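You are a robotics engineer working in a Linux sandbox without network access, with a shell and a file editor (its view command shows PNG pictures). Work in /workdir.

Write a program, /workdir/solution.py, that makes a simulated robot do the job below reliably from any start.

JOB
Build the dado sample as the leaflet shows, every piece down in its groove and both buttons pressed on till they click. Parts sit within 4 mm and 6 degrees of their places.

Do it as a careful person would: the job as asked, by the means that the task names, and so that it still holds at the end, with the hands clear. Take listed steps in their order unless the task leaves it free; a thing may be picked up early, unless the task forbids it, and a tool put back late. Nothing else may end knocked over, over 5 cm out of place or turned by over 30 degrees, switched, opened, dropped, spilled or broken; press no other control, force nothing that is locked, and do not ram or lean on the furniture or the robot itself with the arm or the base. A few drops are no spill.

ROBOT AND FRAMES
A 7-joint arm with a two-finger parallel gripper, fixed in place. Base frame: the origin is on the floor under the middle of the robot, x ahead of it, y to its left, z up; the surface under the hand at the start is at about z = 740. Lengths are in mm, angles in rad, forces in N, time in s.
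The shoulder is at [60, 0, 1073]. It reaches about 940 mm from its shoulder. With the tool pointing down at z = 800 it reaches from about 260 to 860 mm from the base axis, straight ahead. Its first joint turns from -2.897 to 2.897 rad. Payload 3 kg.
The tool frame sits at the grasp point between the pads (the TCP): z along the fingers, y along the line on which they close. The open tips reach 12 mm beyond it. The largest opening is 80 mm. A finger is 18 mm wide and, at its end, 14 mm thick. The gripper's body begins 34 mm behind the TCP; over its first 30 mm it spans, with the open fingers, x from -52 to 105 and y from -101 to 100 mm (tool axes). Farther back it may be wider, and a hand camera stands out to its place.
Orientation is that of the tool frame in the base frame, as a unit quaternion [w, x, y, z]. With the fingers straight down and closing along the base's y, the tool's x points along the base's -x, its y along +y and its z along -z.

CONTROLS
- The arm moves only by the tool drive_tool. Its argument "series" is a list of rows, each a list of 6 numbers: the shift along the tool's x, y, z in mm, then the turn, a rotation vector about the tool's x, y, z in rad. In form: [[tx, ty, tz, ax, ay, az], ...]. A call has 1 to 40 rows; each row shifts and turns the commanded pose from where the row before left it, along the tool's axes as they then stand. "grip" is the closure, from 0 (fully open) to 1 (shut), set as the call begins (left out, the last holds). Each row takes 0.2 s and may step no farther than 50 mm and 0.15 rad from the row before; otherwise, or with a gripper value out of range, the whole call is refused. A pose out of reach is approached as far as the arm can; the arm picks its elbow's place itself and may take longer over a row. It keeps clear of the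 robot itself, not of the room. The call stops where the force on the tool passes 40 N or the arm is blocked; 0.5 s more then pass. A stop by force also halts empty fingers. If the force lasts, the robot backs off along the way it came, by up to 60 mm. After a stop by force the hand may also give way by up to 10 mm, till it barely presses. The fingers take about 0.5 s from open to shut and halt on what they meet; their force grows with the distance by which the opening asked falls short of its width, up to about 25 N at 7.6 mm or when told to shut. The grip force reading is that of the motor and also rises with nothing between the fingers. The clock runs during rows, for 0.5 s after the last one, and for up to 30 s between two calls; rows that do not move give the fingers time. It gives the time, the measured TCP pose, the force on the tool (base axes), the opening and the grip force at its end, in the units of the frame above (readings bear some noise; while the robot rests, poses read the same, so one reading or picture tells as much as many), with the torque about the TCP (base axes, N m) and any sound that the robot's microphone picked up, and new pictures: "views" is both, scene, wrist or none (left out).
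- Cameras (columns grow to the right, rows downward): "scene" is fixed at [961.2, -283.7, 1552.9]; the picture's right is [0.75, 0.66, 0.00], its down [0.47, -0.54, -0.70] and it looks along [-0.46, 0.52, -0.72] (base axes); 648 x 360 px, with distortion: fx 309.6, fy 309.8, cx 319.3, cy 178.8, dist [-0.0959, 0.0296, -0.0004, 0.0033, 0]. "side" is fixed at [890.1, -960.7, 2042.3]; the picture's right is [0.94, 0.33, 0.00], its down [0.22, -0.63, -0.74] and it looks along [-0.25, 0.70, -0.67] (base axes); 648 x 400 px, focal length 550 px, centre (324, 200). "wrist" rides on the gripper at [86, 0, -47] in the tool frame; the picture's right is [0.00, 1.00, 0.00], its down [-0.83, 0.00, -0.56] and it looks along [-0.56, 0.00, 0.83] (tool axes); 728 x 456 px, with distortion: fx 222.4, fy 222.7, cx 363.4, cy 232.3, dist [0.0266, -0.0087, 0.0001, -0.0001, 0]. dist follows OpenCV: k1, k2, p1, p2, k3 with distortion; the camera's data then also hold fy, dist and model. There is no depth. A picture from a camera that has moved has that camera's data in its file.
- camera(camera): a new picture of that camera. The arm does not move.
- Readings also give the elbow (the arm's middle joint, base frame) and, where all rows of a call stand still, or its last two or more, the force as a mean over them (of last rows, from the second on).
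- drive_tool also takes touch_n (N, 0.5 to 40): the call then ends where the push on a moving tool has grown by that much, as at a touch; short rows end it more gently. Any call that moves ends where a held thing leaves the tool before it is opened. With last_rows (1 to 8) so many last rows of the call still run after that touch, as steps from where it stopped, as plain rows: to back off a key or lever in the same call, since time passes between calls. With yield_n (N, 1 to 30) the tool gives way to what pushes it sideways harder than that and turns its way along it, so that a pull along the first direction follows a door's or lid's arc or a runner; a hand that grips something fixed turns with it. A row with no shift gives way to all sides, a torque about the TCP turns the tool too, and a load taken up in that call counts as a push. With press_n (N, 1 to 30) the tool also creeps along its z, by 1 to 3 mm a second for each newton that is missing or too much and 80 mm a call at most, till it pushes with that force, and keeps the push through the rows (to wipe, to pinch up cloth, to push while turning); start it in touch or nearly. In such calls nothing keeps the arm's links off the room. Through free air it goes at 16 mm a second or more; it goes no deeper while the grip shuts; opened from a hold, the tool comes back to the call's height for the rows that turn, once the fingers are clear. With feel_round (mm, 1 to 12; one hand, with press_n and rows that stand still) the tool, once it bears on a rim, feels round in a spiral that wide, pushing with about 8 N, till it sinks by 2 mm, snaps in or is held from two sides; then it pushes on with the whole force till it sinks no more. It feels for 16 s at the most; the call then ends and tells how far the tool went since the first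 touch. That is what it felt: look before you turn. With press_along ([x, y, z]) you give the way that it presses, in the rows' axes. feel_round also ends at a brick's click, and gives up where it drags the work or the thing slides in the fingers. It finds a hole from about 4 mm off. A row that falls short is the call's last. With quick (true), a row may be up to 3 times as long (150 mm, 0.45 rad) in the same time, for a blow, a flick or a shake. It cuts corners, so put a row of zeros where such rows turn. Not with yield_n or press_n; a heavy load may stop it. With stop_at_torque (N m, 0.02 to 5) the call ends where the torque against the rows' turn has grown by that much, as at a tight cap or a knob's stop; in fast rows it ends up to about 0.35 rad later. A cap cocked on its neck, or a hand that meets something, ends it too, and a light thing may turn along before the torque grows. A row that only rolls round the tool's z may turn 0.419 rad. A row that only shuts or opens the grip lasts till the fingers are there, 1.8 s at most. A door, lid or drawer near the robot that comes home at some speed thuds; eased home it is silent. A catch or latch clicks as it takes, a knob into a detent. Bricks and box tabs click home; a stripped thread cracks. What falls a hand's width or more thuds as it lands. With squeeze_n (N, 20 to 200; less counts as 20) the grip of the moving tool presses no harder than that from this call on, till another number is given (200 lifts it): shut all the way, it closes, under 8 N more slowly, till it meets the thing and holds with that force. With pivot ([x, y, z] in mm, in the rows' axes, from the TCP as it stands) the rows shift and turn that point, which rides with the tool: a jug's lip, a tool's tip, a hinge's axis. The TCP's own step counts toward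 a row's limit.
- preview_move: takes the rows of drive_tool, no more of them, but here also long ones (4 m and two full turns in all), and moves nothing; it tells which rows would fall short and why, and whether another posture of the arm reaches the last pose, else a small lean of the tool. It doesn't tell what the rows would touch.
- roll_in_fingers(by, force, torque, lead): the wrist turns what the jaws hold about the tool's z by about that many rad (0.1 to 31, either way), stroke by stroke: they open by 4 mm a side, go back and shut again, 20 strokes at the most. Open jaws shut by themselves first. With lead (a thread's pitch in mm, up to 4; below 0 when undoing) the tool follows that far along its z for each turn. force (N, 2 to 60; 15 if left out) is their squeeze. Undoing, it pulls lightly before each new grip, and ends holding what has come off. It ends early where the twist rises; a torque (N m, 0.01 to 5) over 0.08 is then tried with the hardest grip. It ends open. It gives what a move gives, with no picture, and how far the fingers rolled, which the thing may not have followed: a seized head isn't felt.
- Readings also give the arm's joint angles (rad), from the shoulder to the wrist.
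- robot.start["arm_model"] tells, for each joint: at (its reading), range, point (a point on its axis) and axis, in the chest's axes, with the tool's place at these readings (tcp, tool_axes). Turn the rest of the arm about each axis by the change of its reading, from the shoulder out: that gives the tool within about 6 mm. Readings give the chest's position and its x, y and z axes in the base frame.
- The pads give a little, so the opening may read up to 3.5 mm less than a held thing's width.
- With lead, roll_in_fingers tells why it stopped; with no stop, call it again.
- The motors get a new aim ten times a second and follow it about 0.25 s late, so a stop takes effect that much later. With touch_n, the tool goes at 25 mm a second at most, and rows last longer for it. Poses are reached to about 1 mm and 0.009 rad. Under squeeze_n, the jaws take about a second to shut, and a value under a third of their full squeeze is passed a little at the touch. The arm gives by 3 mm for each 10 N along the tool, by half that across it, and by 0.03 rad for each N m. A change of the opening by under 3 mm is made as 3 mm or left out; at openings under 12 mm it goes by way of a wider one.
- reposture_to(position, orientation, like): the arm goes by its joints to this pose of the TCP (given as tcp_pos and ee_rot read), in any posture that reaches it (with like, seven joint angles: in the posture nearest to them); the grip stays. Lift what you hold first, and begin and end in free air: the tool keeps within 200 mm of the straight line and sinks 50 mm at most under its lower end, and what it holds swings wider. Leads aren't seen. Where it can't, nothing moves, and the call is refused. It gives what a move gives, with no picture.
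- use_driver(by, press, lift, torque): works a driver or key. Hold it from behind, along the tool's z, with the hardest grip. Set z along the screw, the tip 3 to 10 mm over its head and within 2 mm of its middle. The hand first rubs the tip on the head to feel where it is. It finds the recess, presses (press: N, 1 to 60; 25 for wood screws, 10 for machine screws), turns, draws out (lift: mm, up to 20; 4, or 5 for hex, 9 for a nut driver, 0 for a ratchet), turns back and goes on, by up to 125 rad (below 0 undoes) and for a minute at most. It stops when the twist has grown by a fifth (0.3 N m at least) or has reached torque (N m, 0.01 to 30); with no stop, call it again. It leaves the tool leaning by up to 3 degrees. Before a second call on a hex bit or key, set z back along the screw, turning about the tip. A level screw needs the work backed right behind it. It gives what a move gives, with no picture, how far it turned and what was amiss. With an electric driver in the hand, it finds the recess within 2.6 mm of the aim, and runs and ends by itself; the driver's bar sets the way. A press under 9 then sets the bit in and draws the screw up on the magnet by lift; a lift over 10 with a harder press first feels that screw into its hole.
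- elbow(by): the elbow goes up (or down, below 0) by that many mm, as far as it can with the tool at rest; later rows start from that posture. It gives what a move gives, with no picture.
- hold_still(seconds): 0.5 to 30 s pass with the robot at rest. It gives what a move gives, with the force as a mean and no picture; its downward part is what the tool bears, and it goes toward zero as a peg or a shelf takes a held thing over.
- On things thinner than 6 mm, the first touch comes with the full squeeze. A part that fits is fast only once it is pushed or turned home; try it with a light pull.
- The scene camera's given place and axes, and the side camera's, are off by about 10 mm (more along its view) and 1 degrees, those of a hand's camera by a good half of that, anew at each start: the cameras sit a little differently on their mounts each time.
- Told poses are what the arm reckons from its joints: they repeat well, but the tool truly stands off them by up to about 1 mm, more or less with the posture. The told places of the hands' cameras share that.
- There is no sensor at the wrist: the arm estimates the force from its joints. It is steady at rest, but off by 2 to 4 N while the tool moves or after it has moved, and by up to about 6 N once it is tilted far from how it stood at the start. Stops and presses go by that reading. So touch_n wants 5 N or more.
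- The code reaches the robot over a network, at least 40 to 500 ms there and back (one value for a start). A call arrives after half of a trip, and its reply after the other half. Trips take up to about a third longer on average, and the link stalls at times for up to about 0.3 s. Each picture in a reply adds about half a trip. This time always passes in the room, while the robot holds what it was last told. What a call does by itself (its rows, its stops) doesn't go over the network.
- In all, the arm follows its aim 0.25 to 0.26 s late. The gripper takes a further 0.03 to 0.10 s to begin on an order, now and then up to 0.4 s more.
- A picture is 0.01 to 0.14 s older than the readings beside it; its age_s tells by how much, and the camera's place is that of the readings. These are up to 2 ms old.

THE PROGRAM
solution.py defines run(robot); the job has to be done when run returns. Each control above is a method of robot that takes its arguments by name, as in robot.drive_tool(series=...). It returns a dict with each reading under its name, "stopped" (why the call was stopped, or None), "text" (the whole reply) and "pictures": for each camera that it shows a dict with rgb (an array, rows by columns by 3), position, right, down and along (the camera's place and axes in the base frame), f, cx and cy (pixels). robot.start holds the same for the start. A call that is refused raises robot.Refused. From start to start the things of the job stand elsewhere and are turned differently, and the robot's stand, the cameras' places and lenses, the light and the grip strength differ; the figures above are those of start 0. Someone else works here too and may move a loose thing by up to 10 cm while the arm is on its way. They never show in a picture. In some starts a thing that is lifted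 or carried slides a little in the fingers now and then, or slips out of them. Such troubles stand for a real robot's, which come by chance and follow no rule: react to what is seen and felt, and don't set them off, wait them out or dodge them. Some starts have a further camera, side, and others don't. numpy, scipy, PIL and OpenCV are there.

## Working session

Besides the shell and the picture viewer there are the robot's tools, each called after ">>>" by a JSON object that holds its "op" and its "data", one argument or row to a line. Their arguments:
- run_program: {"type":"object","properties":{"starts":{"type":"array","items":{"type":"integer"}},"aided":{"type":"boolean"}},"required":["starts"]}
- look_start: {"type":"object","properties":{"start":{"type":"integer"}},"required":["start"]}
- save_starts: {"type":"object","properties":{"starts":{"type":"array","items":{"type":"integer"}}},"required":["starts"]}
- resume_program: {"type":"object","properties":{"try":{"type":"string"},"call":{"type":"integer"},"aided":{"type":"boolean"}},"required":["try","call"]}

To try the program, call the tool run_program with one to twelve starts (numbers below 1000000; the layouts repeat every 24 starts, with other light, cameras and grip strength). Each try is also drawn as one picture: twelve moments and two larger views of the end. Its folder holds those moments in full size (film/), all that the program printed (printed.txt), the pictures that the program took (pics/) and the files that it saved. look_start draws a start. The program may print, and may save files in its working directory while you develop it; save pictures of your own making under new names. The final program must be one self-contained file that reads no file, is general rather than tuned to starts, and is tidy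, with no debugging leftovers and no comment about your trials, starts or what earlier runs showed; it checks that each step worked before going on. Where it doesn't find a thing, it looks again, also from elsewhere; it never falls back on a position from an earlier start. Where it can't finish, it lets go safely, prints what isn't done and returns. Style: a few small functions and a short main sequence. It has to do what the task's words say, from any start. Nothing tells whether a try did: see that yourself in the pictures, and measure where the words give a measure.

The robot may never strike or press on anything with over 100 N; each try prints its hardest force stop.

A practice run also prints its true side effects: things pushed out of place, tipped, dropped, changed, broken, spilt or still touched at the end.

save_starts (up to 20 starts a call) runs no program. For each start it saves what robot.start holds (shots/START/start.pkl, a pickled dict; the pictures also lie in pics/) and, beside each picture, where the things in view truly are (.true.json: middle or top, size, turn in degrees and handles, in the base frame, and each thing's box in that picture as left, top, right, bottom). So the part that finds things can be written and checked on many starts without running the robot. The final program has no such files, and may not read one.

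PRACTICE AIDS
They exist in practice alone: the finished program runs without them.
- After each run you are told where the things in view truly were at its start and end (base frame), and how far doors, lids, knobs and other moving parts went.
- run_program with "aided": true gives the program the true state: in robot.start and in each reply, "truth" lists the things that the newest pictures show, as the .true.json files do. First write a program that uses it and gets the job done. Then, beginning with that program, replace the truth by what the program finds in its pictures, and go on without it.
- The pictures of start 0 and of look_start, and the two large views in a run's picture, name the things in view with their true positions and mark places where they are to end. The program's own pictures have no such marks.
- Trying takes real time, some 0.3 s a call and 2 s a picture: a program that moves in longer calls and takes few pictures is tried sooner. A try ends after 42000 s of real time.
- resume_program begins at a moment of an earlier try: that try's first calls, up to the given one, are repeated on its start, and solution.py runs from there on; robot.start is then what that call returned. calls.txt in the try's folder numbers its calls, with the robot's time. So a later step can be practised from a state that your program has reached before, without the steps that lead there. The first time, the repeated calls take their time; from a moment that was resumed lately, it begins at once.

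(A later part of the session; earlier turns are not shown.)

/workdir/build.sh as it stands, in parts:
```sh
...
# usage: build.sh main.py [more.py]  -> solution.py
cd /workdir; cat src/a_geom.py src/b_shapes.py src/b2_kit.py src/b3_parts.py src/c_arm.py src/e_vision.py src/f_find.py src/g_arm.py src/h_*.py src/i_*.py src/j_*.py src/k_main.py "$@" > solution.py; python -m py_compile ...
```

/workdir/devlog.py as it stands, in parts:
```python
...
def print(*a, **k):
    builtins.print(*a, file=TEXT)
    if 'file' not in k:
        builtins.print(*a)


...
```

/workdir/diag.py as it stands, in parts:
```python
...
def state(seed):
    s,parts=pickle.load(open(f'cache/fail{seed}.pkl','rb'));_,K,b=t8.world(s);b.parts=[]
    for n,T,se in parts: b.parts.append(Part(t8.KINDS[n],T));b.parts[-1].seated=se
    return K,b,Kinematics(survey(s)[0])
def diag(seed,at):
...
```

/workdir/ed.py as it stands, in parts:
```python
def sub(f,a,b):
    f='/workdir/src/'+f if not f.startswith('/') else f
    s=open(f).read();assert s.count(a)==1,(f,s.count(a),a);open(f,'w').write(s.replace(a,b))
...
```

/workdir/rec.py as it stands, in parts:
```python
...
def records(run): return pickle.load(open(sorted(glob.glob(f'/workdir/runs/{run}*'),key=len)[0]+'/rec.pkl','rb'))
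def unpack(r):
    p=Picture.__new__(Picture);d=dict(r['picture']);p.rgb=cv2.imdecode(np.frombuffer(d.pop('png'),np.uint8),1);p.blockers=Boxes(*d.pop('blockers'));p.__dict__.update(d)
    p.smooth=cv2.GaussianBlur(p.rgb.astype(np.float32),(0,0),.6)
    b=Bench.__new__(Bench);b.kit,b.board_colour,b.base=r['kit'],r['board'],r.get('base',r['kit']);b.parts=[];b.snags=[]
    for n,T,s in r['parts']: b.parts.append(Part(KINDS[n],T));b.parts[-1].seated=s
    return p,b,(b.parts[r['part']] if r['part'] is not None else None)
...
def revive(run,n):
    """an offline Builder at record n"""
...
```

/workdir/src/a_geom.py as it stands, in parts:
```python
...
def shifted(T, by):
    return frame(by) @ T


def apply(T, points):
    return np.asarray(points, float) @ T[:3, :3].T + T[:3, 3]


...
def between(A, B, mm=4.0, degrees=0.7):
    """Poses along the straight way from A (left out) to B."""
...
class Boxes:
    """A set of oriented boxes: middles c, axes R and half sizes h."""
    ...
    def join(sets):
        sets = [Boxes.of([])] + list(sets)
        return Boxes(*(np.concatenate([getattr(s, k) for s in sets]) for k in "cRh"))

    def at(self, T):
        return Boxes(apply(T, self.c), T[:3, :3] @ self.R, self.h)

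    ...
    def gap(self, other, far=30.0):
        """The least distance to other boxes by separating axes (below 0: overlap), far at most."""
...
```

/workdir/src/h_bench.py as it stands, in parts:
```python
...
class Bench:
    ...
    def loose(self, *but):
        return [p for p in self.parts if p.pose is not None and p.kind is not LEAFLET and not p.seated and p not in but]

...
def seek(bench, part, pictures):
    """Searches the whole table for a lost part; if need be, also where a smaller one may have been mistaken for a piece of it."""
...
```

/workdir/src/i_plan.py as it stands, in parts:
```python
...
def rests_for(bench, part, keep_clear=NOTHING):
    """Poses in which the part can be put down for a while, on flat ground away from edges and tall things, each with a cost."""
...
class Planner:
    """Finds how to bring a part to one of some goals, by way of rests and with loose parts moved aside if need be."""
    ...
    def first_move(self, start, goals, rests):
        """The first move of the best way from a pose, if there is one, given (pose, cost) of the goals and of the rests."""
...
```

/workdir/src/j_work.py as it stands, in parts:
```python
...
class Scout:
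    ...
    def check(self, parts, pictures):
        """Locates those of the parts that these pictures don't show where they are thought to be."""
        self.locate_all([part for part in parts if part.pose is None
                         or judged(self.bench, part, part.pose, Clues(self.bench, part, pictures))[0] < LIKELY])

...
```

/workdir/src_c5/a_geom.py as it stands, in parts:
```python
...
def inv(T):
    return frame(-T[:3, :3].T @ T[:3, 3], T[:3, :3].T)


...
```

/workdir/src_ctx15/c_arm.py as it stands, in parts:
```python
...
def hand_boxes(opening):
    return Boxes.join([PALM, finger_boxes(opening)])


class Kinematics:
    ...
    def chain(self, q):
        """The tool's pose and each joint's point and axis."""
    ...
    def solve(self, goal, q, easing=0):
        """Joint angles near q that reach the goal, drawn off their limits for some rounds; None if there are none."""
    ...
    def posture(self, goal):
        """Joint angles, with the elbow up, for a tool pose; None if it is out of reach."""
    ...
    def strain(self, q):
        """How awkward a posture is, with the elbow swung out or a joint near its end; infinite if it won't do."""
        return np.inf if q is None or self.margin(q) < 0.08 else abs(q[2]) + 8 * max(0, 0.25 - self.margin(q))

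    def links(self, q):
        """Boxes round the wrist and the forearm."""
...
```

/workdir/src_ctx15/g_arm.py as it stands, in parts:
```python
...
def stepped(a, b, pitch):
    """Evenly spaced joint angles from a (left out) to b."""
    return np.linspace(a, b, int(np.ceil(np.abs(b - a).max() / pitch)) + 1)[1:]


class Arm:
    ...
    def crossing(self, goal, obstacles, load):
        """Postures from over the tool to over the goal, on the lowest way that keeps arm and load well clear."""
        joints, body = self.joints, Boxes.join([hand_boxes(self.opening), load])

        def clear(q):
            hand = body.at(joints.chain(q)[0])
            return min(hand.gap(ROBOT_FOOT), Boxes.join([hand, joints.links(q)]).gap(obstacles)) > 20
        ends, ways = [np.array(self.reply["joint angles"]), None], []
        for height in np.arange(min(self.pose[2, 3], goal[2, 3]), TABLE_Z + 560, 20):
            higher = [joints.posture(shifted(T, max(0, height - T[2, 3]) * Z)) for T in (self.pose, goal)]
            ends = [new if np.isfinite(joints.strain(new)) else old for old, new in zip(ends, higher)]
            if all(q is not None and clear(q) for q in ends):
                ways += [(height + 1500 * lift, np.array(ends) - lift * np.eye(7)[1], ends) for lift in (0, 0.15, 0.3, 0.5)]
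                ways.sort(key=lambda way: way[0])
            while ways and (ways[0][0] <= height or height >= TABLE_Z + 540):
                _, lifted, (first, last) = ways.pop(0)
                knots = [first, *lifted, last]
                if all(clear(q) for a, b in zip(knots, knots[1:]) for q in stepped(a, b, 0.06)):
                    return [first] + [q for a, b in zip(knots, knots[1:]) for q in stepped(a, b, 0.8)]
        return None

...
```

```bash
cd /workdir; awk '$2>=490 && $2<=650 && $1 ~ /^[0-9]+$/' runs/039_start58/calls.log | cut -c1-210; grep -iE "side effect|base|force" runs/039_start58/printed.txt | head
```

```text
296 490.1 drive 11 [11.6 -0.  11.7] {'touch_n': 6} q 0.10 0.91 1.02 2.13 -2.27 0.77 1.91 at [337.9, 558.4, 830.5] F [-1.3, 0.0, 2.7] w 29.9 stopped in row 11: the force on the tool changed by as much as was ask
297 491.1 drive 1 [ 0. -0.  0.] {'grip': 0.37} q 0.10 0.91 1.02 2.13 -2.27 0.77 1.91 at [337.9, 558.4, 830.5] F [-1.5, 0.1, 2.1] w 49.9 
298 492.4 drive 3 [-31.7   0.  -32. ] {} q 0.04 0.82 1.10 2.17 -2.16 0.74 1.86 at [337.3, 558.0, 875.3] F [-2.2, 0.1, -0.7] w 49.9 
300 494.0 drive 1 [ 0. -0.  0.] {'grip': 0.0} q 0.04 0.82 1.09 2.17 -2.16 0.73 1.85 at [337.3, 558.0, 875.2] F [-1.8, 0.5, -1.1] w 80.1 
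301 495.8 drive 5 [-70.4   0.  -71. ] {} q -0.12 0.62 1.29 2.20 -1.87 0.65 1.67 at [337.3, 557.6, 975.5] F [-2.1, 0.3, -1.2] w 80.1 
302 499.4 repos 1 [0 0 0] {} q 1.56 0.39 -0.38 1.90 -1.01 0.38 1.81 at [316.8, 662.9, 1010.6] F [-2.1, 0.6, -0.6] w 80.1 
303 501.2 repos 1 [0 0 0] {} q 1.57 0.52 -0.19 1.66 -0.41 0.72 1.77 at [219.9, 714.1, 992.6] F [-0.4, 0.5, 1.3] w 80.1 
304 502.8 repos 1 [0 0 0] {} q 1.55 0.63 0.03 1.42 0.16 1.06 1.74 at [36.5, 728.1, 975.2] F [-1.7, -0.7, -0.6] w 80.1 
305 504.6 drive 5 [-14.2   0.1  84.9] {} q 1.54 0.74 0.04 1.47 0.16 0.90 1.72 at [38.0, 728.2, 889.0] F [-1.6, -1.4, 1.5] w 80.1 
307 506.2 drive 3 [  6.3   0.1 -39.4] {} q 1.54 0.68 0.04 1.45 0.15 0.97 1.73 at [37.7, 728.8, 928.9] F [-2.0, 0.2, -0.7] w 80.1 
308 508.0 repos 1 [0 0 0] {} q 1.55 0.70 0.03 1.41 0.08 1.06 1.02 at [43.8, 722.4, 927.3] F [-0.6, 0.0, 0.1] w 80.1 
309 509.8 repos 1 [0 0 0] {} q 1.55 0.72 0.03 1.36 -0.01 1.15 0.31 at [51.8, 715.8, 927.1] F [-1.1, 0.4, 0.2] w 80.1 
310 511.7 repos 1 [0 0 0] {} q 1.58 0.74 0.01 1.31 -0.08 1.24 -0.41 at [62.3, 709.1, 928.9] F [-1.5, 0.0, 0.8] w 80.1 
311 513.0 drive 3 [-6.3 -1.  39.5] {} q 1.57 0.79 0.01 1.33 -0.08 1.17 -0.40 at [63.8, 709.3, 888.4] F [-0.7, 0.3, 0.9] w 80.1 
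313 514.3 drive 2 [ 0.  0. -0.] {} q 1.57 0.79 0.01 1.33 -0.08 1.17 -0.40 at [63.8, 709.4, 888.7] F [-0.7, 0.2, 1.0] w 80.1 
314 515.9 repos 1 [0 0 0] {} q 1.69 1.06 0.02 0.99 -0.38 1.34 -0.88 at [29.6, 736.7, 838.9] F [-1.1, 0.7, 1.2] w 80.1 
315 516.9 drive 2 [-0.2 -0.5 -0.3] {} q 1.69 1.06 0.02 0.98 -0.38 1.35 -0.88 at [29.0, 737.5, 840.0] F [-0.5, 1.0, 2.1] w 80.1 
317 526.5 drive 7 [  57.     0.5 -127.9] {} q 1.72 0.93 -0.02 0.87 -0.34 1.58 -0.97 at [28.3, 737.4, 979.5] F [-1.2, 1.2, 1.3] w 80.1 
318 528.6 repos 1 [0 0 0] {} q 1.04 0.58 0.01 1.45 -0.17 1.24 -0.68 at [427.6, 581.5, 985.7] F [-1.7, 1.1, 0.6] w 80.1 
319 531.3 repos 1 [0 0 0] {} q 0.41 0.23 -0.01 2.02 0.01 0.90 -0.39 at [604.9, 230.6, 980.6] F [-1.2, -0.3, -0.4] w 80.1 
320 533.5 drive 4 [ 0.6 -0.8 72.4] {} q 0.41 0.34 -0.01 2.06 -0.01 0.74 -0.39 at [604.9, 228.6, 908.6] F [-2.5, -0.3, 1.0] w 80.1 
322 535.0 drive 1 [-0.  0.  0.] {'grip': 0.245} q 0.41 0.34 -0.01 2.06 -0.01 0.74 -0.38 at [604.9, 228.6, 908.3] F [-2.5, -0.2, 0.8] w 60.1 
323 536.5 drive 3 [ 0.4  1.4 10.7] {'touch_n': 10} q 0.40 0.36 -0.00 2.07 0.01 0.72 -0.38 at [604.2, 229.2, 897.4] F [-2.2, -0.5, 1.2] w 60.1 
324 537.8 drive 3 [ 0.4  0.5 -0.2] {'touch_n': 10} q 0.40 0.36 -0.00 2.07 0.01 0.72 -0.38 at [604.0, 229.4, 897.9] F [-1.2, 0.3, 0.0] w 60.1 
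325 540.5 drive 10 [ 0.4  0.1 33.3] {'touch_n': 6} q 0.40 0.42 0.00 2.08 0.01 0.65 -0.39 at [603.2, 229.0, 864.8] F [-1.6, -0.2, 1.4] w 60.1 
326 542.1 drive 1 [0. 0. 0.] {'grip': 1.0} q 0.40 0.42 0.00 2.08 0.01 0.65 -0.39 at [603.2, 229.0, 863.9] F [-1.6, -0.4, 1.5] w 40.6 
327 543.3 drive 3 [ -0.    0.1 -30. ] {} q 0.40 0.36 0.00 2.07 0.00 0.71 -0.39 at [603.2, 228.9, 894.1] F [-2.0, -0.9, -0.8] w 40.6 
328 545.3 drive 6 [  -0.2    0.3 -114.8] {} q 0.39 0.19 0.01 1.99 0.00 0.96 -0.39 at [603.1, 229.7, 1009.2] F [-1.1, -0.6, 0.0] w 40.6 
329 547.1 repos 1 [0 0 0] {} q 0.30 0.14 0.02 2.06 0.00 0.94 -0.97 at [602.8, 185.8, 1008.8] F [-2.4, 0.6, 0.0] w 40.6 
330 548.8 repos 1 [0 0 0] {} q 0.24 0.09 0.03 2.12 0.00 0.93 -1.57 at [597.1, 144.9, 1008.3] F [-2.0, 1.6, 0.3] w 40.6 
331 550.5 repos 1 [0 0 0] {} q 0.18 0.04 0.02 2.19 0.00 0.91 -2.16 at [588.0, 105.1, 1007.8] F [-0.8, 0.2, 0.5] w 40.6 
332 552.3 drive 6 [ -1.4   0.6 118.9] {} q 0.18 0.25 0.02 2.27 -0.02 0.63 -2.15 at [586.4, 106.5, 888.7] F [-1.4, 0.8, 1.0] w 40.6 
334 554.8 drive 3 [ 1.6 -0.2 15.5] {'touch_n': 10} q 0.17 0.28 0.02 2.27 -0.02 0.58 -2.15 at [587.3, 105.4, 872.7] F [-1.8, 0.9, 2.7] w 40.6 
335 557.2 drive 11 [-0.1  0.  15.3] {'touch_n': 6} q 0.17 0.30 0.02 2.27 -0.02 0.56 -2.15 at [587.8, 105.5, 864.2] F [-0.9, 0.4, 0.9] w 40.6 stopped in row 9: the force on the tool changed by as much as was ask
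336 558.3 drive 1 [0. 0. 0.] {'grip': 0.23624999999999996} q 0.17 0.30 0.02 2.27 -0.02 0.56 -2.15 at [587.8, 105.5, 864.1] F [-1.2, 0.4, 1.3] w 61.6 
337 559.5 drive 3 [  0.2  -0.1 -45. ] {} q 0.17 0.21 0.03 2.26 -0.02 0.67 -2.15 at [587.4, 105.7, 909.3] F [-1.1, 0.7, -1.2] w 61.6 
338 564.1 drive 4 [  0.3  -0.2 -71.1] {} q 0.16 0.08 0.04 2.22 -0.01 0.83 -2.16 at [587.9, 104.6, 979.8] F [-2.1, 0.9, -0.2] w 61.6 
339 566.9 repos 1 [0 0 0] {} q 0.91 0.36 -0.03 1.80 0.01 0.98 -1.61 at [465.6, 497.9, 989.5] F [-1.4, -0.2, 0.8] w 61.6 
340 568.8 repos 1 [0 0 0] {} q 1.55 0.64 0.04 1.38 -0.04 1.13 -1.03 at [53.5, 724.3, 980.5] F [-0.8, -0.8, 1.6] w 61.6 
341 571.8 drive 8 [ -0.8  -0.5 180.8] {} q 1.54 0.90 0.05 1.42 -0.04 0.83 -1.04 at [52.4, 725.4, 797.7] F [-0.6, -0.8, 1.8] w 61.6 
343 574.0 drive 1 [-0. -0.  0.] {'grip': 0.5125} q 1.54 0.90 0.05 1.42 -0.04 0.83 -1.04 at [53.7, 725.5, 799.3] F [-0.9, -0.7, 1.1] w 38.5 
344 575.4 drive 3 [ 1.   0.7 10.3] {'touch_n': 10} q 1.54 0.92 0.05 1.41 -0.05 0.82 -1.04 at [53.9, 724.0, 789.1] F [0.0, -0.3, 2.1] w 38.5 
345 576.6 drive 3 [ 0.1 -0.5  0.1] {'touch_n': 10} q 1.55 0.92 0.04 1.42 -0.05 0.81 -1.03 at [54.4, 724.7, 789.1] F [-1.0, -0.4, 1.0] w 38.5 
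346 578.0 drive 3 [-0.   0.4  0.2] {'touch_n': 10} q 1.54 0.92 0.05 1.42 -0.05 0.81 -1.03 at [54.2, 724.5, 789.0] F [-0.4, -0.8, 0.7] w 38.5 
347 579.3 drive 3 [0.  0.1 0.1] {'touch_n': 10} q 1.55 0.92 0.04 1.41 -0.06 0.82 -1.03 at [53.5, 724.3, 788.7] F [-0.8, -0.8, 0.2] w 38.5 
348 580.5 drive 3 [ 0.6 -0.4 -0.2] {'touch_n': 10} q 1.54 0.92 0.05 1.41 -0.05 0.83 -1.03 at [54.4, 724.6, 789.4] F [-0.9, 0.4, 1.0] w 38.5 
349 581.8 drive 3 [-0.1  0.3  0.5] {'touch_n': 10} q 1.54 0.92 0.04 1.42 -0.05 0.81 -1.02 at [54.0, 724.6, 788.6] F [-1.3, -0.5, 1.1] w 38.5 
350 584.5 drive 10 [ 0.2  0.2 32.7] {'touch_n': 6} q 1.54 0.98 0.05 1.38 -0.06 0.78 -1.03 at [54.4, 724.7, 756.6] F [-1.0, -1.5, 1.0] w 38.5 
351 585.6 drive 1 [0. 0. 0.] {'grip': 1.0} q 1.54 0.98 0.05 1.38 -0.06 0.78 -1.03 at [54.4, 724.7, 756.5] F [-1.0, -1.5, 1.0] w 30.2 
352 586.9 drive 3 [ -0.2   0.  -30. ] {} q 1.53 0.92 0.06 1.41 -0.06 0.81 -1.03 at [54.5, 724.6, 785.9] F [-0.7, 0.3, -1.0] w 30.2 
353 589.0 drive 7 [  -0.9    0.2 -140. ] {} q 1.53 0.69 0.07 1.43 -0.04 1.02 -1.04 at [54.0, 723.8, 926.3] F [-1.6, -0.3, -1.1] w 30.2 
354 590.6 repos 1 [0 0 0] {} q 1.47 0.42 0.05 1.88 -0.02 0.84 -1.36 at [95.1, 631.9, 925.4] F [-1.0, -1.0, 0.3] w 30.2 
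355 592.5 drive 6 [  1.    0.  131.9] {} q 1.48 0.67 0.04 1.88 -0.03 0.59 -1.35 at [95.9, 631.9, 793.4] F [-1.4, -0.9, 1.1] w 30.2 
357 595.8 drive 3 [-1.3 -0.3 15.4] {'touch_n': 10} q 1.49 0.70 0.03 1.86 -0.04 0.58 -1.33 at [94.5, 632.2, 778.1] F [-1.3, -0.7, 2.1] w 30.2 
358 598.3 drive 11 [-0.1 -0.  15.9] {'touch_n': 6} q 1.49 0.72 0.03 1.85 -0.04 0.57 -1.33 at [94.2, 632.7, 768.4] F [-2.0, -0.6, 2.2] w 30.2 stopped in row 9: the force on the tool changed by as much as was ask
359 599.7 drive 1 [-0.  0.  0.] {'grip': 0.51625} q 1.49 0.72 0.03 1.85 -0.04 0.57 -1.33 at [94.2, 632.7, 768.4] F [-1.9, 0.0, 1.6] w 39.0 
360 600.9 drive 3 [  0.2   0.  -45. ] {} q 1.48 0.62 0.04 1.88 -0.05 0.64 -1.33 at [94.3, 632.3, 813.4] F [-1.1, -1.1, -0.1] w 39.0 
361 602.2 drive 1 [-0. -0.  0.] {'grip': 0.0} q 1.48 0.62 0.04 1.88 -0.05 0.64 -1.33 at [94.1, 632.5, 813.7] F [-1.2, -1.0, -0.2] w 80.1 
362 604.0 drive 5 [   0.4    0.1 -100. ] {} q 1.45 0.44 0.07 1.88 -0.05 0.82 -1.33 at [94.9, 632.7, 913.3] F [-1.0, 0.1, 0.3] w 80.1 
363 605.7 repos 1 [0 0 0] {} q 1.51 0.43 0.01 1.88 0.04 0.85 -0.71 at [85.6, 630.3, 921.5] F [-0.7, -0.1, 0.7] w 80.1 
364 607.5 repos 1 [0 0 0] {} q 1.49 0.41 0.04 1.88 0.07 0.87 -0.05 at [76.6, 627.9, 929.3] F [-0.5, 0.5, -0.1] w 80.1 
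365 609.2 repos 1 [0 0 0] {} q 1.55 0.40 -0.02 1.88 0.16 0.91 0.57 at [67.5, 626.2, 937.4] F [-1.2, -0.7, 0.4] w 80.1 
366 610.9 repos 1 [0 0 0] {} q 1.50 0.38 0.05 1.88 0.17 0.93 1.24 at [56.8, 623.5, 946.9] F [-0.6, -0.8, -0.4] w 80.1 
367 612.0 drive 2 [-0.   0.8  0.3] {} q 1.50 0.38 0.05 1.88 0.17 0.92 1.24 at [56.4, 624.4, 946.4] F [-0.8, -1.2, 0.8] w 80.1 
369 613.5 drive 2 [ 0.  0. -0.] {} q 1.50 0.38 0.05 1.88 0.17 0.92 1.24 at [56.4, 624.5, 946.4] F [-0.8, -1.1, 0.8] w 80.1 
370 615.2 repos 1 [0 0 0] {} q 1.48 0.37 0.05 1.88 0.09 0.99 0.66 at [71.9, 608.6, 945.6] F [-2.0, 1.1, 1.6] w 80.1 
371 616.8 repos 1 [0 0 0] {} q 1.46 0.36 0.06 1.88 -0.00 1.06 0.10 at [90.2, 593.2, 946.7] F [-2.0, 0.3, 0.2] w 80.1 
372 617.9 drive 2 [-0.5  0.3  0.2] {} q 1.46 0.36 0.06 1.88 -0.01 1.06 0.10 at [89.6, 594.0, 945.8] F [-2.6, -0.5, 0.5] w 80.1 
374 619.3 drive 2 [ 0.  0. -0.] {} q 1.46 0.36 0.06 1.88 -0.01 1.06 0.10 at [89.6, 594.0, 945.9] F [-2.7, -0.6, 0.6] w 80.1 
375 621.0 repos 1 [0 0 0] {} q 1.53 0.38 -0.02 1.87 -0.07 1.02 -0.48 at [110.5, 604.7, 945.7] F [-1.3, 0.2, 1.0] w 80.1 
376 622.6 repos 1 [0 0 0] {} q 1.45 0.38 0.05 1.87 -0.20 0.97 -1.04 at [129.5, 614.0, 946.2] F [-1.5, -0.4, 0.6] w 80.1 
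377 623.6 drive 2 [-0.3 -0.1 -0.5] {} q 1.45 0.38 0.05 1.87 -0.21 0.96 -1.03 at [129.1, 614.9, 946.7] F [-1.3, -0.6, -0.1] w 80.1 
379 627.6 drive 2 [ 0. -0. -0.] {} q 1.45 0.38 0.05 1.87 -0.21 0.96 -1.03 at [129.0, 614.9, 946.7] F [-1.4, -0.6, 0.1] w 80.1 
380 629.4 repos 1 [0 0 0] {} q 1.83 0.73 -0.06 1.49 -0.78 1.51 -0.80 at [71.7, 638.0, 914.9] F [-0.8, 1.4, 0.2] w 80.1 
381 631.1 drive 5 [-82.3  -0.4  57.5] {} q 1.81 0.92 -0.04 1.44 -0.80 1.41 -0.71 at [71.6, 638.0, 813.8] F [-1.3, 2.9, 2.8] w 80.1 
383 632.6 drive 1 [ 0. -0. -0.] {'grip': 0.5125} q 1.81 0.92 -0.04 1.44 -0.80 1.41 -0.71 at [71.7, 638.0, 814.1] F [-1.4, 2.8, 2.8] w 39.0 
384 634.1 drive 3 [-9.8 -0.1  6.5] {'touch_n': 10} q 1.81 0.94 -0.04 1.42 -0.80 1.41 -0.69 at [71.5, 638.0, 802.6] F [-1.6, 3.4, 2.1] w 39.0 
385 636.8 drive 10 [-27.4  -0.1  18.9] {'touch_n': 6} q 1.80 1.01 -0.04 1.39 -0.80 1.38 -0.68 at [71.3, 638.3, 769.7] F [-2.0, 0.9, 1.8] w 39.0 
386 637.8 drive 1 [0. 0. 0.] {'grip': 1.0} q 1.80 1.01 -0.04 1.39 -0.80 1.38 -0.68 at [71.3, 638.3, 769.7] F [-2.0, 1.0, 1.8] w 30.2 
387 639.1 drive 3 [ 24.5   0.1 -17.3] {} q 1.82 0.95 -0.06 1.42 -0.78 1.40 -0.70 at [71.1, 638.6, 800.4] F [-0.4, 2.6, 0.1] w 30.2 
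388 642.1 drive 11 [ 212.4    0.3 -150. ] {} q 1.85 0.56 -0.07 1.42 -0.78 1.69 -0.96 at [70.8, 638.2, 1059.7] F [-1.8, 1.7, 0.5] w 30.2 
389 643.9 repos 1 [0 0 0] {} q 1.24 0.28 -0.04 1.87 -0.16 0.96 -0.77 at [305.7, 578.1, 1010.5] F [-1.7, -1.1, 0.5] w 30.2 
390 646.7 repos 1 [0 0 0] {} q 0.70 -0.00 -0.07 2.33 0.42 0.24 -0.55 at [558.9, 339.2, 1060.5] F [-1.6, 0.8, 0.2] w 30.2 
391 648.9 drive 4 [43.3 -1.1 59.8] {} q 0.65 0.14 0.03 2.33 0.81 0.08 -0.90 at [559.9, 336.5, 986.9] F [-2.2, 0.6, 0.7] w 30.2 
```

```bash
cd /workdir; export OMP_NUM_THREADS=1; cat > t82.py <<'E'
# clearance of each reposture, joint-linear, against the account of the nearest earlier record
from rec import *
import re
for run in sys.argv[1:]:
    R=[r for r in records(run)];B,_,_=revive(run,0);J=B.arm.joints;prev=None;out=[]
    ts=np.array([r['t'] for r in R])
    for l in open(f'runs/{run}/calls.log'):
        m=re.match(r'(\d+) ([\d.]+) (\w+) .* q ((?:[-\d.]+ ){7})at .* w ([-\d.]+)',l)
        if not m: continue
        q=np.array(m[4].split(),float);t=float(m[2])
        if m[3]=='repos' and prev is not None and t>60 and np.abs(q-prev).max()>0.95:
            r=R[max(0,np.searchsorted(ts,t)-1)];p,b,_=unpack(r);held=None if r['held'] is None else b.parts[r['held']]
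            boxes=b.boxes(held)
            g=min(Boxes.join([hand_boxes(round(float(m[5]))).at(J.chain(x)[0]),J.links(x)]).gap(boxes,99) for x in stepped(prev,q,.04))
            out.append('#%s dq %.1f gap %.0f'%(m[1],np.abs(q-prev).max(),g))
        prev=q
    print(run,'|'.join(out),flush=True)
E
python t82.py 039_start58 039_start39 039_start41 039_start44 039_start50 039_start51 039_start53 038_start24 038_start25 038_start28; cat f1.txt f2.txt | cut -c1-250
```

```text
039_start58 #302 dq 1.7 gap -9
039_start39 
039_start41 
039_start44 
039_start50 
039_start51 
039_start53 
038_start24 
038_start25 
038_start28 #734 dq 1.0 gap 67
```

```bash
cd /workdir; export OMP_NUM_THREADS=1; cat > t83.py <<'E'
from rec import *
import re
A=[]
for run in sorted(os.path.basename(d) for d in glob.glob('runs/03[89]_*')):
    B,_,_=revive(run,0);J=B.arm.joints;L=[]
    for l in open(f'runs/{run}/calls.log'):
        m=re.match(r'(\d+) ([\d.]+) (\w+) .* q ((?:[-\d.]+ ){7})at .* w ([-\d.]+)',l)
        if m: L.append((m[1],m[3],np.array(m[4].split(),float)))
    for a,b,c in zip(L,L[1:],L[2:]):
        if b[1]=='drive' and c[1]=='repos':
            T0,T=J.chain(a[2])[0],J.chain(b[2])[0];q=a[2]
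            for P in between(T0,T,20,5):
                n=J.solve(P,q);q=q if n is None else n
            p=J.posture(T);e=(np.abs(q-b[2]).max(),9 if p is None else np.abs(p-b[2]).max());A.append(e)
            if max(e)>.7: print(run,b[0],np.round(e,2),b[2])
A=np.array(A);print(len(A),np.percentile(A,[50,90,99,100],axis=0))
E
python t83.py; cat f1.txt f2.txt | cut -c1-250
```

```text
038_start28 292 [0.02 9.  ] [ 1.4   1.1  -0.02  0.6  -0.12  1.54 -0.94]
038_start28 733 [0.11 1.07] [-0.45  0.02  1.1   2.44  0.53  0.1  -0.64]
038_start42 519 [0.03 0.89] [-0.16 -0.    0.83  2.38 -0.9   0.3   1.21]
039_start39 2 [0.01 0.83] [ 0.82 -0.27  0.79  2.33  0.22  1.01  1.47]
039_start50 318 [0.   0.74] [ 0.36  0.2   0.49  2.3  -1.08  0.13  1.07]
039_start58 301 [0.01 1.85] [-0.12  0.62  1.29  2.2  -1.87  0.65  1.67]
2596 [[0.   0.03]
 [0.02 0.08]
 [0.04 0.32]
 [0.11 9.  ]]
== 0 seated 18 calls 747 47s OK
== 1 seated 18 calls 719 28s shove chair|OK
== 12 seated 18 calls 932 47s DROP beadb [-13.  58.  28.] up [-0.1  0.9  0.4]|~|DROP beadb [ 201. -259.   20.] up [-0.   1.  -0.2]|+|OK
== 13 seated 18 calls 899 39s shove chair|OK
```

```bash
cd /workdir; export OMP_NUM_THREADS=1; pkill -f fake.py; cat > e3.py <<'E'
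from ed import sub
sub('g_arm.py','''            higher = [joints.posture(shifted(T, max(0, height - T[2, 3]) * Z)) for T in (self.pose, goal)]
''','''            here, there = (shifted(T, max(0, height - T[2, 3]) * Z) for T in (self.pose, goal))
            risen = joints.solve(here, ends[0])  # the elbow stays as it is while the tool goes up
            higher = risen if np.isfinite(joints.strain(risen)) else joints.posture(here), joints.posture(there)
''')
E
python e3.py
(python fake.py 0.05 $(seq 0 11) > f1.txt 2>&1 & python fake.py 0.05 $(seq 12 23) > f2.txt 2>&1; wait); cat f1.txt f2.txt | cut -c1-250
```

```text
Still running in the background as job /tmp/bash_jobs.1000/28e9f1a3ea7e (pid 17462).
```

```bash
cd /workdir; pgrep -af fake.py; grep -n "risen = joints.solve" src/g_arm.py; cat f1.txt f2.txt | cut -c1-250
```

```text
95:            risen = joints.solve(here, ends[0])  # the elbow stays as it is while the tool goes up
== 0 seated 18 calls 748 44s OK
== 1 seated 18 calls 719 27s shove chair|OK
== 2 seated 18 calls 741 30s OK
== 3 seated 18 calls 789 30s MOVE plint [  96. -138.   31.]|OK
== 4 seated 18 calls 785 40s OK|SHORT
== 5 seated 18 calls 970 74s DROP plint [-219.  -67.   20.] up [-0.2 -0.9 -0.3]|~|DROP chair [ -8. -95.  22.] up [-0.  0.  1.]|+|shove chair|OK
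Traceback (most recent call last):
  File "<string>", line 10, in run
  File "src/j_work.py", line 496, in fit
    raise Trouble(f"the {kind.name} can't be fitted")
lib.Trouble: the beadboard can't be fitted
== 6 seated 6 calls 806 84s DROP top r [  47. -150.   31.] up [0.1 0.4 0.9]|~|DROP beadb [-73.  18.  36.] up [ 0. -1. -0.]|+|~there is no way to take the beadboard|+|+|+|+|+|+|+|+|Giving up, as the beadboard can't be fitted
== 7 seated 18 calls 828 37s DROP beadb [-196.  -91.   30.] up [ 0.1 -1.  -0.1]|~|OK
Traceback (most recent call last):
  File "<string>", line 10, in run
  File "src/j_work.py", line 496, in fit
    raise Trouble(f"the {kind.name} can't be fitted")
lib.Trouble: the beadboard can't be fitted
== 8 seated 13 calls 1071 91s DROP skirt [26. -9. 54.] up [-0.  0.  1.]|~|DROP beadb [185.  77.   4.] up [ 0.1  1.  -0.1]|+|SHORT|~there is no way to take the beadboard|+|+|+|+|+|+|+|Giving up, as the beadboard can't be fitted
Traceback (most recent call last):
  File "<string>", line 10, in run
  File "src/j_work.py", line 496, in fit
    raise Trouble(f"the {kind.name} can't be fitted")
lib.Trouble: the beadboard can't be fitted
== 9 seated 10 calls 864 52s DROP beadb [52. 62. 26.] up [ 0.1 -0.9  0.4]|~|~there is no way to take the beadboard|+|+|+|+|+|+|+|Giving up, as the beadboard can't be fitted
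== 10 seated 18 calls 790 39s OK
== 11 seated 18 calls 1286 128s MOVE plint [-397. -160.   31.]|DROP plint [ -1. -96.   8.] up [-0.  1. -0.]|~|shove plint|DROP plint [  -9. -171.    8.] up [ 0. -1. -0.]|~|DROP plint [  67. -134.    8.] up [-0. -1.  0.]|+|OK
== 12 seated 18 calls 932 46s DROP beadb [-13.  58.  28.] up [-0.1  0.9  0.4]|~|DROP beadb [ 201. -259.   20.] up [-0.   1.  -0.2]|+|OK
== 13 seated 18 calls 899 38s shove chair|OK
== 14 seated 18 calls 753 29s OK
== 15 seated 18 calls 854 48s DROP plint [-345. -143.    8.] up [-0.  1. -0.]|~|OK
== 16 seated 18 calls 875 34s DROP beadb [-232.   41.   17.] up [-0.4  0.9 -0.2]|~|OK
Traceback (most recent call last):
  File "<string>", line 10, in run
  File "src/j_work.py", line 496, in fit
    raise Trouble(f"the {kind.name} can't be fitted")
lib.Trouble: the beadboard can't be fitted
== 17 seated 7 calls 1050 187s DROP plint [199. -87.   8.] up [0. 1. 0.]|~|DROP beadb [ 94. 113.  -5.] up [ 0. -1. -0.]|+|SHORT|DROP beadb [-356. -256.    6.] up [-0.  1.  0.]|~|~there is no way to take the beadboard|+|+|+|+|+|+|+|+|Giving up, as the
== 18 seated 18 calls 1010 47s DROP beadb [ 381. -181.   15.] up [ 0.  -1.  -0.1]|~|DROP beadb [-140.  -91.   16.] up [ 0.  -1.   0.1]|+|DROP beadb [-350.    9.   28.] up [-0. -1.  0.]|+|OK
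== 19 seated 18 calls 886 33s DROP beadb [220. -76.  20.] up [-0.3 -1.  -0.1]|~|OK
== 20 seated 18 calls 865 38s DROP post [-130.   37.   48.] up [-1. -0.  0.]|~|DROP plint [  66. -193.   36.] up [ 0. -1.  0.]|+|OK
== 21 seated 18 calls 1300 99s DROP post [ 337. -158.   30.] up [-1.   0.  -0.1]|~|DROP post [ 143. -137.   40.] up [1.  0.2 0.1]|+|DROP plint [-130. -209.   22.] up [-0.2  0.9  0.3]|+|DROP plint [-331. -244.    8.] up [-0. -1.  0.]|+|DROP plint [-35
== 22 seated 18 calls 758 30s OK
== 23 seated 18 calls 802 49s DROP post [238.  12.  39.] up [-0.  -1.  -0.1]|~|OK
```

```bash
cd /workdir; export OMP_NUM_THREADS=1; ls t*.py | tr '\n' ' '; grep -l "cache/fail" *.py; cat t48.py | head -40
```

```text
t1.py t10.py t11.py t12.py t13.py t14.py t15.py t16.py t17.py t18.py t19.py t2.py t20.py t21.py t3.py t30.py t31.py t32.py t33.py t34.py t35.py t4.py t40.py t41.py t42.py t43.py t44.py t45.py t46.py t47.py t48.py t49.py t5.py t50.py t51.py t52.py t53.py t54.py t55.py t56.py t57.py t58.py t59.py t6.py t60.py t61.py t62.py t63.py t64.py t65.py t66.py t67.py t68.py t69.py t7.py t70.py t71.py t72.py t73.py t74.py t75.py t76.py t77.py t78.py t79.py t8.py t80.py t81.py t82.py t83.py t9.py tab.py tdrag.py tmain.py tmain_full.py tprobe.py tx.py ty.py diag.py
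fake.py
# random drops / moves: can the planner get the part home?
from t46 import *
from scipy.optimize import linprog
def settle(b,p,R,c,obs,need=-1.5):
    sh=p.kind.shape
    pts=(np.array(list(itertools.product(*[np.linspace(-.5,.5,int(s/4)+2)*s for s in sh.size]))))@R.T
    pts=pts[pts[:,2]<pts[:,2].min()+.1];h=ground(obs,pts+c)
    if h.max()>790: return None
    r=linprog([1,0,0],A_ub=-np.c_[np.ones(len(h)),pts[:,:2]],b_ub=-h,bounds=[(None,None),(-.6,.6),(-.6,.6)])
    n=unit(np.r_[-r.x[1:],1]);tilt=frame(rot=np.cross(Z,n))[:3,:3]
    T=frame(c+Z*r.x[0]-n*pts[0,2],tilt@R)@frame(-sh.middle)
    if n[2]>.87 and sh.bulk.at(T).gap(obs)>need: return T
def dropped(b,p,rng,centre):
    obs=b.boxes(p)
    for _ in range(200):
        faces=p.kind.faces
        if p.kind in (BEADBOARD,POST,PLINTH): faces=[f for f in faces if abs(f[2,1])>.9 or p.kind is POST and abs(f[2,0])>.9]
        yaw=bearing_of(p.pose[:3,0])+rng.normal(0,8) if p.kind.long else rng.uniform(0,360)
        R=turned(Z,yaw)[:3,:3]@faces[rng.integers(len(faces))]
        c=centre*(1,1,0)+rng.normal(0,15 if p.kind.long else 45,3)*(1,1,0)
        if apply(inv(b.kit),c)[1]<-300: continue
        T=settle(b,p,R,c,obs)
        if T is not None: return T
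def moved(b,p,rng,centre):
    obs=b.boxes(p)
    if p.kind is BEADBOARD and 0: return None
    for _ in range(200):
        a=rng.uniform(0,6.28);c=centre*(1,1,0)+rng.uniform(50,100)*np.array([np.cos(a),np.sin(a),0])
        if apply(inv(b.kit),c)[1]<-300 or abs(apply(inv(b.kit),c)[0])>590: continue
        T=settle(b,p,p.pose[:3,:3],c,obs)
        if T is not None and T[2,:3]@p.pose[2,:3]>.999 and apply(T,p.kind.shape.corners)[:,2].min()<753 and p.kind.shape.bulk.at(T).gap(obs.take(obs.c[:,2]>753))>5: return T
if __name__=='__main__':
  for seed in (range(int(sys.argv[1]),int(sys.argv[2])) if len(sys.argv)==3 else map(int,sys.argv[1].split(','))):
    rng=np.random.default_rng(seed);s=int(rng.integers(24));n=int(rng.choice([0,1,2,3,4,4,5,5,6,8,10,12,13,14,15,16,17]))
    try: K,b,J=stage(s,n)
    except ValueError: continue
    kind,g,mouths=STEPS[n];goal=K@frame(g)
    p=min((p for p in b.loose() if p.kind is kind),key=lambda p:np.linalg.norm(p.middle-goal[:3,3]),default=None)
    if p is None: continue
    how=moved if seed%3==0 else dropped
```

```bash
cd /workdir; export OMP_NUM_THREADS=1; cat diag.py; for s in 6 8 9 17; do timeout 130 python diag.py $s 2>&1 | cut -c1-220 | head -20; done
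```

```text
import t8
from lib import *
def state(seed):
    s,parts=pickle.load(open(f'cache/fail{seed}.pkl','rb'));_,K,b=t8.world(s);b.parts=[]
    for n,T,se in parts: b.parts.append(Part(t8.KINDS[n],T));b.parts[-1].seated=se
    return K,b,Kinematics(survey(s)[0])
def diag(seed,at):
    K,b,J=state(seed);p=min(b.loose(),key=lambda p:np.linalg.norm(apply(inv(K),p.middle)[:2]-at))
    P=Planner(J,b,p,b.loose(p));n=np.zeros(4,int)
    for l in p.kind.alike:
        T=p.pose@l;c=P.leanings(T);tools=T@P.tools
        for k in np.flatnonzero((tools[:,2,2]<.03)&(np.abs(tools[:,2,1])<.65)):
            h=P.hand_at(T,P.holds[k]) is not None;n+=(1,h,h and c[k]<np.inf,h and c[k]<np.inf and P.effort(T,P.holds[k]).cost<np.inf)
    sh=[(l,t) for l in (20,50) for t in range(0,360,45) if P.shove_by(l*turned(Z,bearing_of(p.pose[:3,np.abs(p.pose[2,:3]).argmin()])+t)[:3,0])]
    R=(inv(K)@p.pose)[:3,:3]
    print(seed,p.kind.name[:5],apply(inv(K),p.middle).round(),'long',R[:,p.kind.shape.size.argmax()].round(1),'r %.0f'%np.linalg.norm((p.middle-J.points[1])[:2]),'holds/clear/reach/ok',n,'shoves',sh,flush=True)
if __name__=='__main__':
  for a in [(24,(5,30)),(29,(169,57)),(30,(-228,36)),(33,(-205,-111)),(36,(-93,68)),(37,(-168,79)),(39,(65,74)),(42,(89,92)),(49,(201,75)),(53,(99,75))]: diag(*a)
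24 top r [ 5. 30. 44.] long [1. 0. 0.] r 666 holds/clear/reach/ok [80  0  0  0] shoves []
29 post [169.  57.  38.] long [-0.7  0.7 -0.3] r 831 holds/clear/reach/ok [902 680  20  20] shoves [(20, 45), (20, 225), (20, 315), (50, 45), (50, 225)]
30 beadb [-228.   36.   25.] long [-0.7  0.7 -0.3] r 673 holds/clear/reach/ok [1386    0    0    0] shoves [(20, 45), (20, 135), (20, 315), (50, 135)]
33 plint [-205. -111.    8.] long [-0. -1.  0.] r 566 holds/clear/reach/ok [1968    0    0    0] shoves [(20, 180)]
36 beadb [-93.  68.  33.] long [ 0.7  0.7 -0.1] r 753 holds/clear/reach/ok [1386    0    0    0] shoves [(20, 0), (20, 270), (50, 0), (50, 270)]
37 beadb [-168.   79.    2.] long [-1.  -0.2  0. ] r 707 holds/clear/reach/ok [1386    0    0    0] shoves [(20, 0), (50, 0)]
39 beadb [65. 74. 20.] long [ 0.8  0.6 -0.3] r 811 holds/clear/reach/ok [1386  188    0    0] shoves []
42 beadb [89. 92. 17.] long [ 0.6  0.8 -0.3] r 833 holds/clear/reach/ok [1386  235    0    0] shoves []
49 beadb [201.  75.   9.] long [-0.5  0.8 -0.2] r 748 holds/clear/reach/ok [1386  119   50    0] shoves [(20, 45), (20, 90), (20, 135), (20, 270), (50, 90), (50, 270)]
53 beadb [99. 75.  3.] long [-1.  -0.1  0. ] r 828 holds/clear/reach/ok [1386    0    0    0] shoves []
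24 top r [ 5. 30. 44.] long [1. 0. 0.] r 666 holds/clear/reach/ok [80  0  0  0] shoves []
29 post [169.  57.  38.] long [-0.7  0.7 -0.3] r 831 holds/clear/reach/ok [902 680  20  20] shoves [(20, 45), (20, 225), (20, 315), (50, 45), (50, 225)]
30 beadb [-228.   36.   25.] long [-0.7  0.7 -0.3] r 673 holds/clear/reach/ok [1386    0    0    0] shoves [(20, 45), (20, 135), (20, 315), (50, 135)]
33 plint [-205. -111.    8.] long [-0. -1.  0.] r 566 holds/clear/reach/ok [1968    0    0    0] shoves [(20, 180)]
36 beadb [-93.  68.  33.] long [ 0.7  0.7 -0.1] r 753 holds/clear/reach/ok [1386    0    0    0] shoves [(20, 0), (20, 270), (50, 0), (50, 270)]
37 beadb [-168.   79.    2.] long [-1.  -0.2  0. ] r 707 holds/clear/reach/ok [1386    0    0    0] shoves [(20, 0), (50, 0)]
39 beadb [65. 74. 20.] long [ 0.8  0.6 -0.3] r 811 holds/clear/reach/ok [1386  188    0    0] shoves []
42 beadb [89. 92. 17.] long [ 0.6  0.8 -0.3] r 833 holds/clear/reach/ok [1386  235    0    0] shoves []
49 beadb [201.  75.   9.] long [-0.5  0.8 -0.2] r 748 holds/clear/reach/ok [1386  119   50    0] shoves [(20, 45), (20, 90), (20, 135), (20, 270), (50, 90), (50, 270)]
53 beadb [99. 75.  3.] long [-1.  -0.1  0. ] r 828 holds/clear/reach/ok [1386    0    0    0] shoves []
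24 top r [ 5. 30. 44.] long [1. 0. 0.] r 666 holds/clear/reach/ok [80  0  0  0] shoves []
29 post [169.  57.  38.] long [-0.7  0.7 -0.3] r 831 holds/clear/reach/ok [902 680  20  20] shoves [(20, 45), (20, 225), (20, 315), (50, 45), (50, 225)]
30 beadb [-228.   36.   25.] long [-0.7  0.7 -0.3] r 673 holds/clear/reach/ok [1386    0    0    0] shoves [(20, 45), (20, 135), (20, 315), (50, 135)]
33 plint [-205. -111.    8.] long [-0. -1.  0.] r 566 holds/clear/reach/ok [1968    0    0    0] shoves [(20, 180)]
36 beadb [-93.  68.  33.] long [ 0.7  0.7 -0.1] r 753 holds/clear/reach/ok [1386    0    0    0] shoves [(20, 0), (20, 270), (50, 0), (50, 270)]
37 beadb [-168.   79.    2.] long [-1.  -0.2  0. ] r 707 holds/clear/reach/ok [1386    0    0    0] shoves [(20, 0), (50, 0)]
39 beadb [65. 74. 20.] long [ 0.8  0.6 -0.3] r 811 holds/clear/reach/ok [1386  188    0    0] shoves []
42 beadb [89. 92. 17.] long [ 0.6  0.8 -0.3] r 833 holds/clear/reach/ok [1386  235    0    0] shoves []
49 beadb [201.  75.   9.] long [-0.5  0.8 -0.2] r 748 holds/clear/reach/ok [1386  119   50    0] shoves [(20, 45), (20, 90), (20, 135), (20, 270), (50, 90), (50, 270)]
53 beadb [99. 75.  3.] long [-1.  -0.1  0. ] r 828 holds/clear/reach/ok [1386    0    0    0] shoves []
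24 top r [ 5. 30. 44.] long [1. 0. 0.] r 666 holds/clear/reach/ok [80  0  0  0] shoves []
29 post [169.  57.  38.] long [-0.7  0.7 -0.3] r 831 holds/clear/reach/ok [902 680  20  20] shoves [(20, 45), (20, 225), (20, 315), (50, 45), (50, 225)]
30 beadb [-228.   36.   25.] long [-0.7  0.7 -0.3] r 673 holds/clear/reach/ok [1386    0    0    0] shoves [(20, 45), (20, 135), (20, 315), (50, 135)]
33 plint [-205. -111.    8.] long [-0. -1.  0.] r 566 holds/clear/reach/ok [1968    0    0    0] shoves [(20, 180)]
36 beadb [-93.  68.  33.] long [ 0.7  0.7 -0.1] r 753 holds/clear/reach/ok [1386    0    0    0] shoves [(20, 0), (20, 270), (50, 0), (50, 270)]
37 beadb [-168.   79.    2.] long [-1.  -0.2  0. ] r 707 holds/clear/reach/ok [1386    0    0    0] shoves [(20, 0), (50, 0)]
39 beadb [65. 74. 20.] long [ 0.8  0.6 -0.3] r 811 holds/clear/reach/ok [1386  188    0    0] shoves []
42 beadb [89. 92. 17.] long [ 0.6  0.8 -0.3] r 833 holds/clear/reach/ok [1386  235    0    0] shoves []
49 beadb [201.  75.   9.] long [-0.5  0.8 -0.2] r 748 holds/clear/reach/ok [1386  119   50    0] shoves [(20, 45), (20, 90), (20, 135), (20, 270), (50, 90), (50, 270)]
53 beadb [99. 75.  3.] long [-1.  -0.1  0. ] r 828 holds/clear/reach/ok [1386    0    0    0] shoves []
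```

```bash
cd /workdir; export OMP_NUM_THREADS=1; cat > t84.py <<'E'
from diag import *
for seed,at in [(6,(-73,18)),(8,(185,77)),(9,(52,62)),(17,(-356,-256))]:
    diag(seed,at)
    K,b,J=state(seed);print('   loose',[(p.kind.name[:4],*apply(inv(K),p.middle).round().astype(int).tolist()) for p in b.loose()])
    p=min(b.loose(),key=lambda p:np.linalg.norm(apply(inv(K),p.middle)[:2]-at))
    P=Planner(J,b,p,b.loose(p));rests=rests_for(b,p)
    print('   to a rest:',bool(P.first_move(p.pose,rests,[])),'rests',len(rests),'robot at',apply(inv(K),J.points[1]).round())
E
python t84.py; grep -h "Trying again" runs/03[289]*/log.txt | sort | uniq -c | sort -rn
```

```text
6 beadb [-73.  18.  36.] long [-1.  -0.1  0. ] r 645 holds/clear/reach/ok [1426    0    0    0] shoves [(20, 45), (20, 90), (20, 270), (20, 315), (50, 90), (50, 270)]
   loose [('bead', -265, -200, 61), ('bead', -265, -140, 61), ('bead', 412, -204, 61), ('bead', -265, -20, 61), ('bead', 265, -200, 61), ('bead', 265, -140, 61), ('bead', -73, 18, 36), ('bead', 265, -20, 61), ('chai', -85, -279, 7), ('top ', -428, -284, 2), ('butt', -201, -108, 9), ('butt', 260, -285, -2)]
   to a rest: False rests 240 robot at [-108. -626.  322.]
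8 beadb [185.  77.   4.] long [-0.8  0.6 -0.1] r 919 holds/clear/reach/ok [1386   45    0    0] shoves []
   loose [('bead', 185, 77, 4), ('chai', 43, -245, 9), ('top ', 0, -184, 14), ('butt', -164, -220, 8), ('butt', -428, -65, 9)]
   to a rest: False rests 240 robot at [-259. -727.  322.]
9 beadb [52. 62. 26.] long [ 0.3 -0.9  0.4] r 778 holds/clear/reach/ok [1386  195    2    0] shoves []
   loose [('bead', -404, -28, 61), ('bead', 265, -200, 61), ('bead', 52, 62, 26), ('bead', -364, -124, 61), ('chai', 0, -243, 9), ('top ', 0, -184, 14), ('butt', 363, -198, 9), ('butt', -452, -171, -3)]
   to a rest: False rests 240 robot at [-193. -677.  322.]
17 beadb [-356. -256.    6.] long [-1.  -0.3 -0. ] r 497 holds/clear/reach/ok [1426  144  144  122] shoves [(20, 0), (20, 45), (20, 90), (20, 135), (20, 180), (20, 225), (20, 270), (20, 315), (50, 0), (50, 45), (50, 90), (50, 135), (50, 180)]
   loose [('bead', -265, -200, 61), ('bead', -265, -140, 61), ('bead', -356, -256, 6), ('bead', 265, -200, 61), ('bead', -340, -156, 61), ('bead', -412, -188, 61), ('bead', 94, 113, -5), ('chai', 0, -243, 9), ('top ', 0, -184, 14), ('butt', -508, -220, -4), ('butt', -476, -220, -4)]
   to a rest: True rests 240 robot at [-151. -708.  322.]
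     12 Trying again: there is no way to take the button
     12 Trying again: there is no way to look at the button
     12 Trying again: the beadboard doesn't come up
     11 Trying again: the held thing left the tool; the commanded pose is now the measured one
      8 Trying again: there is no way to take the post
      7 Trying again: the shoe moulding has slid too far in the fingers
      4 Trying again: the skirting board doesn't come up
      4 Trying again: the beadboard doesn't get down to its rest
      3 Trying again: the beadboard doesn't go in
      3 Trying again: stopped in row 8: the held thing left the tool; the commanded pose is now the measured one
      3 Trying again: stopped in row 4: the held thing left the tool; the commanded pose is now the measured one
      2 Trying again: the shoe moulding doesn't come up
      2 Trying again: the plinth block doesn't go in
      2 Trying again: stopped in row 6: the held thing left the tool; the commanded pose is now the measured one
      2 Trying again: stopped in row 5: the held thing left the tool; the commanded pose is now the measured one
      1 Trying again: there is no way to take the chair rail
      1 Trying again: the shoe moulding doesn't sit in its place
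      1 Trying again: the post doesn't get down to its rest
      1 Trying again: the post doesn't come up
      1 Trying again: the plinth block has slid too far in the fingers
      1 Trying again: the plinth block doesn't come up
      1 Trying again: the fingers don't get round the beadboard
      1 Trying again: the chair rail has slid too far in the fingers
      1 Trying again: the chair rail doesn't come up
      1 Trying again: the beadboard has slid too far in the fingers
      1 Trying again: stopped in row 7: the held thing left the tool; the commanded pose is now the measured one
      1 Trying again: stopped in row 3: the held thing left the tool; the commanded pose is now the measured one
```

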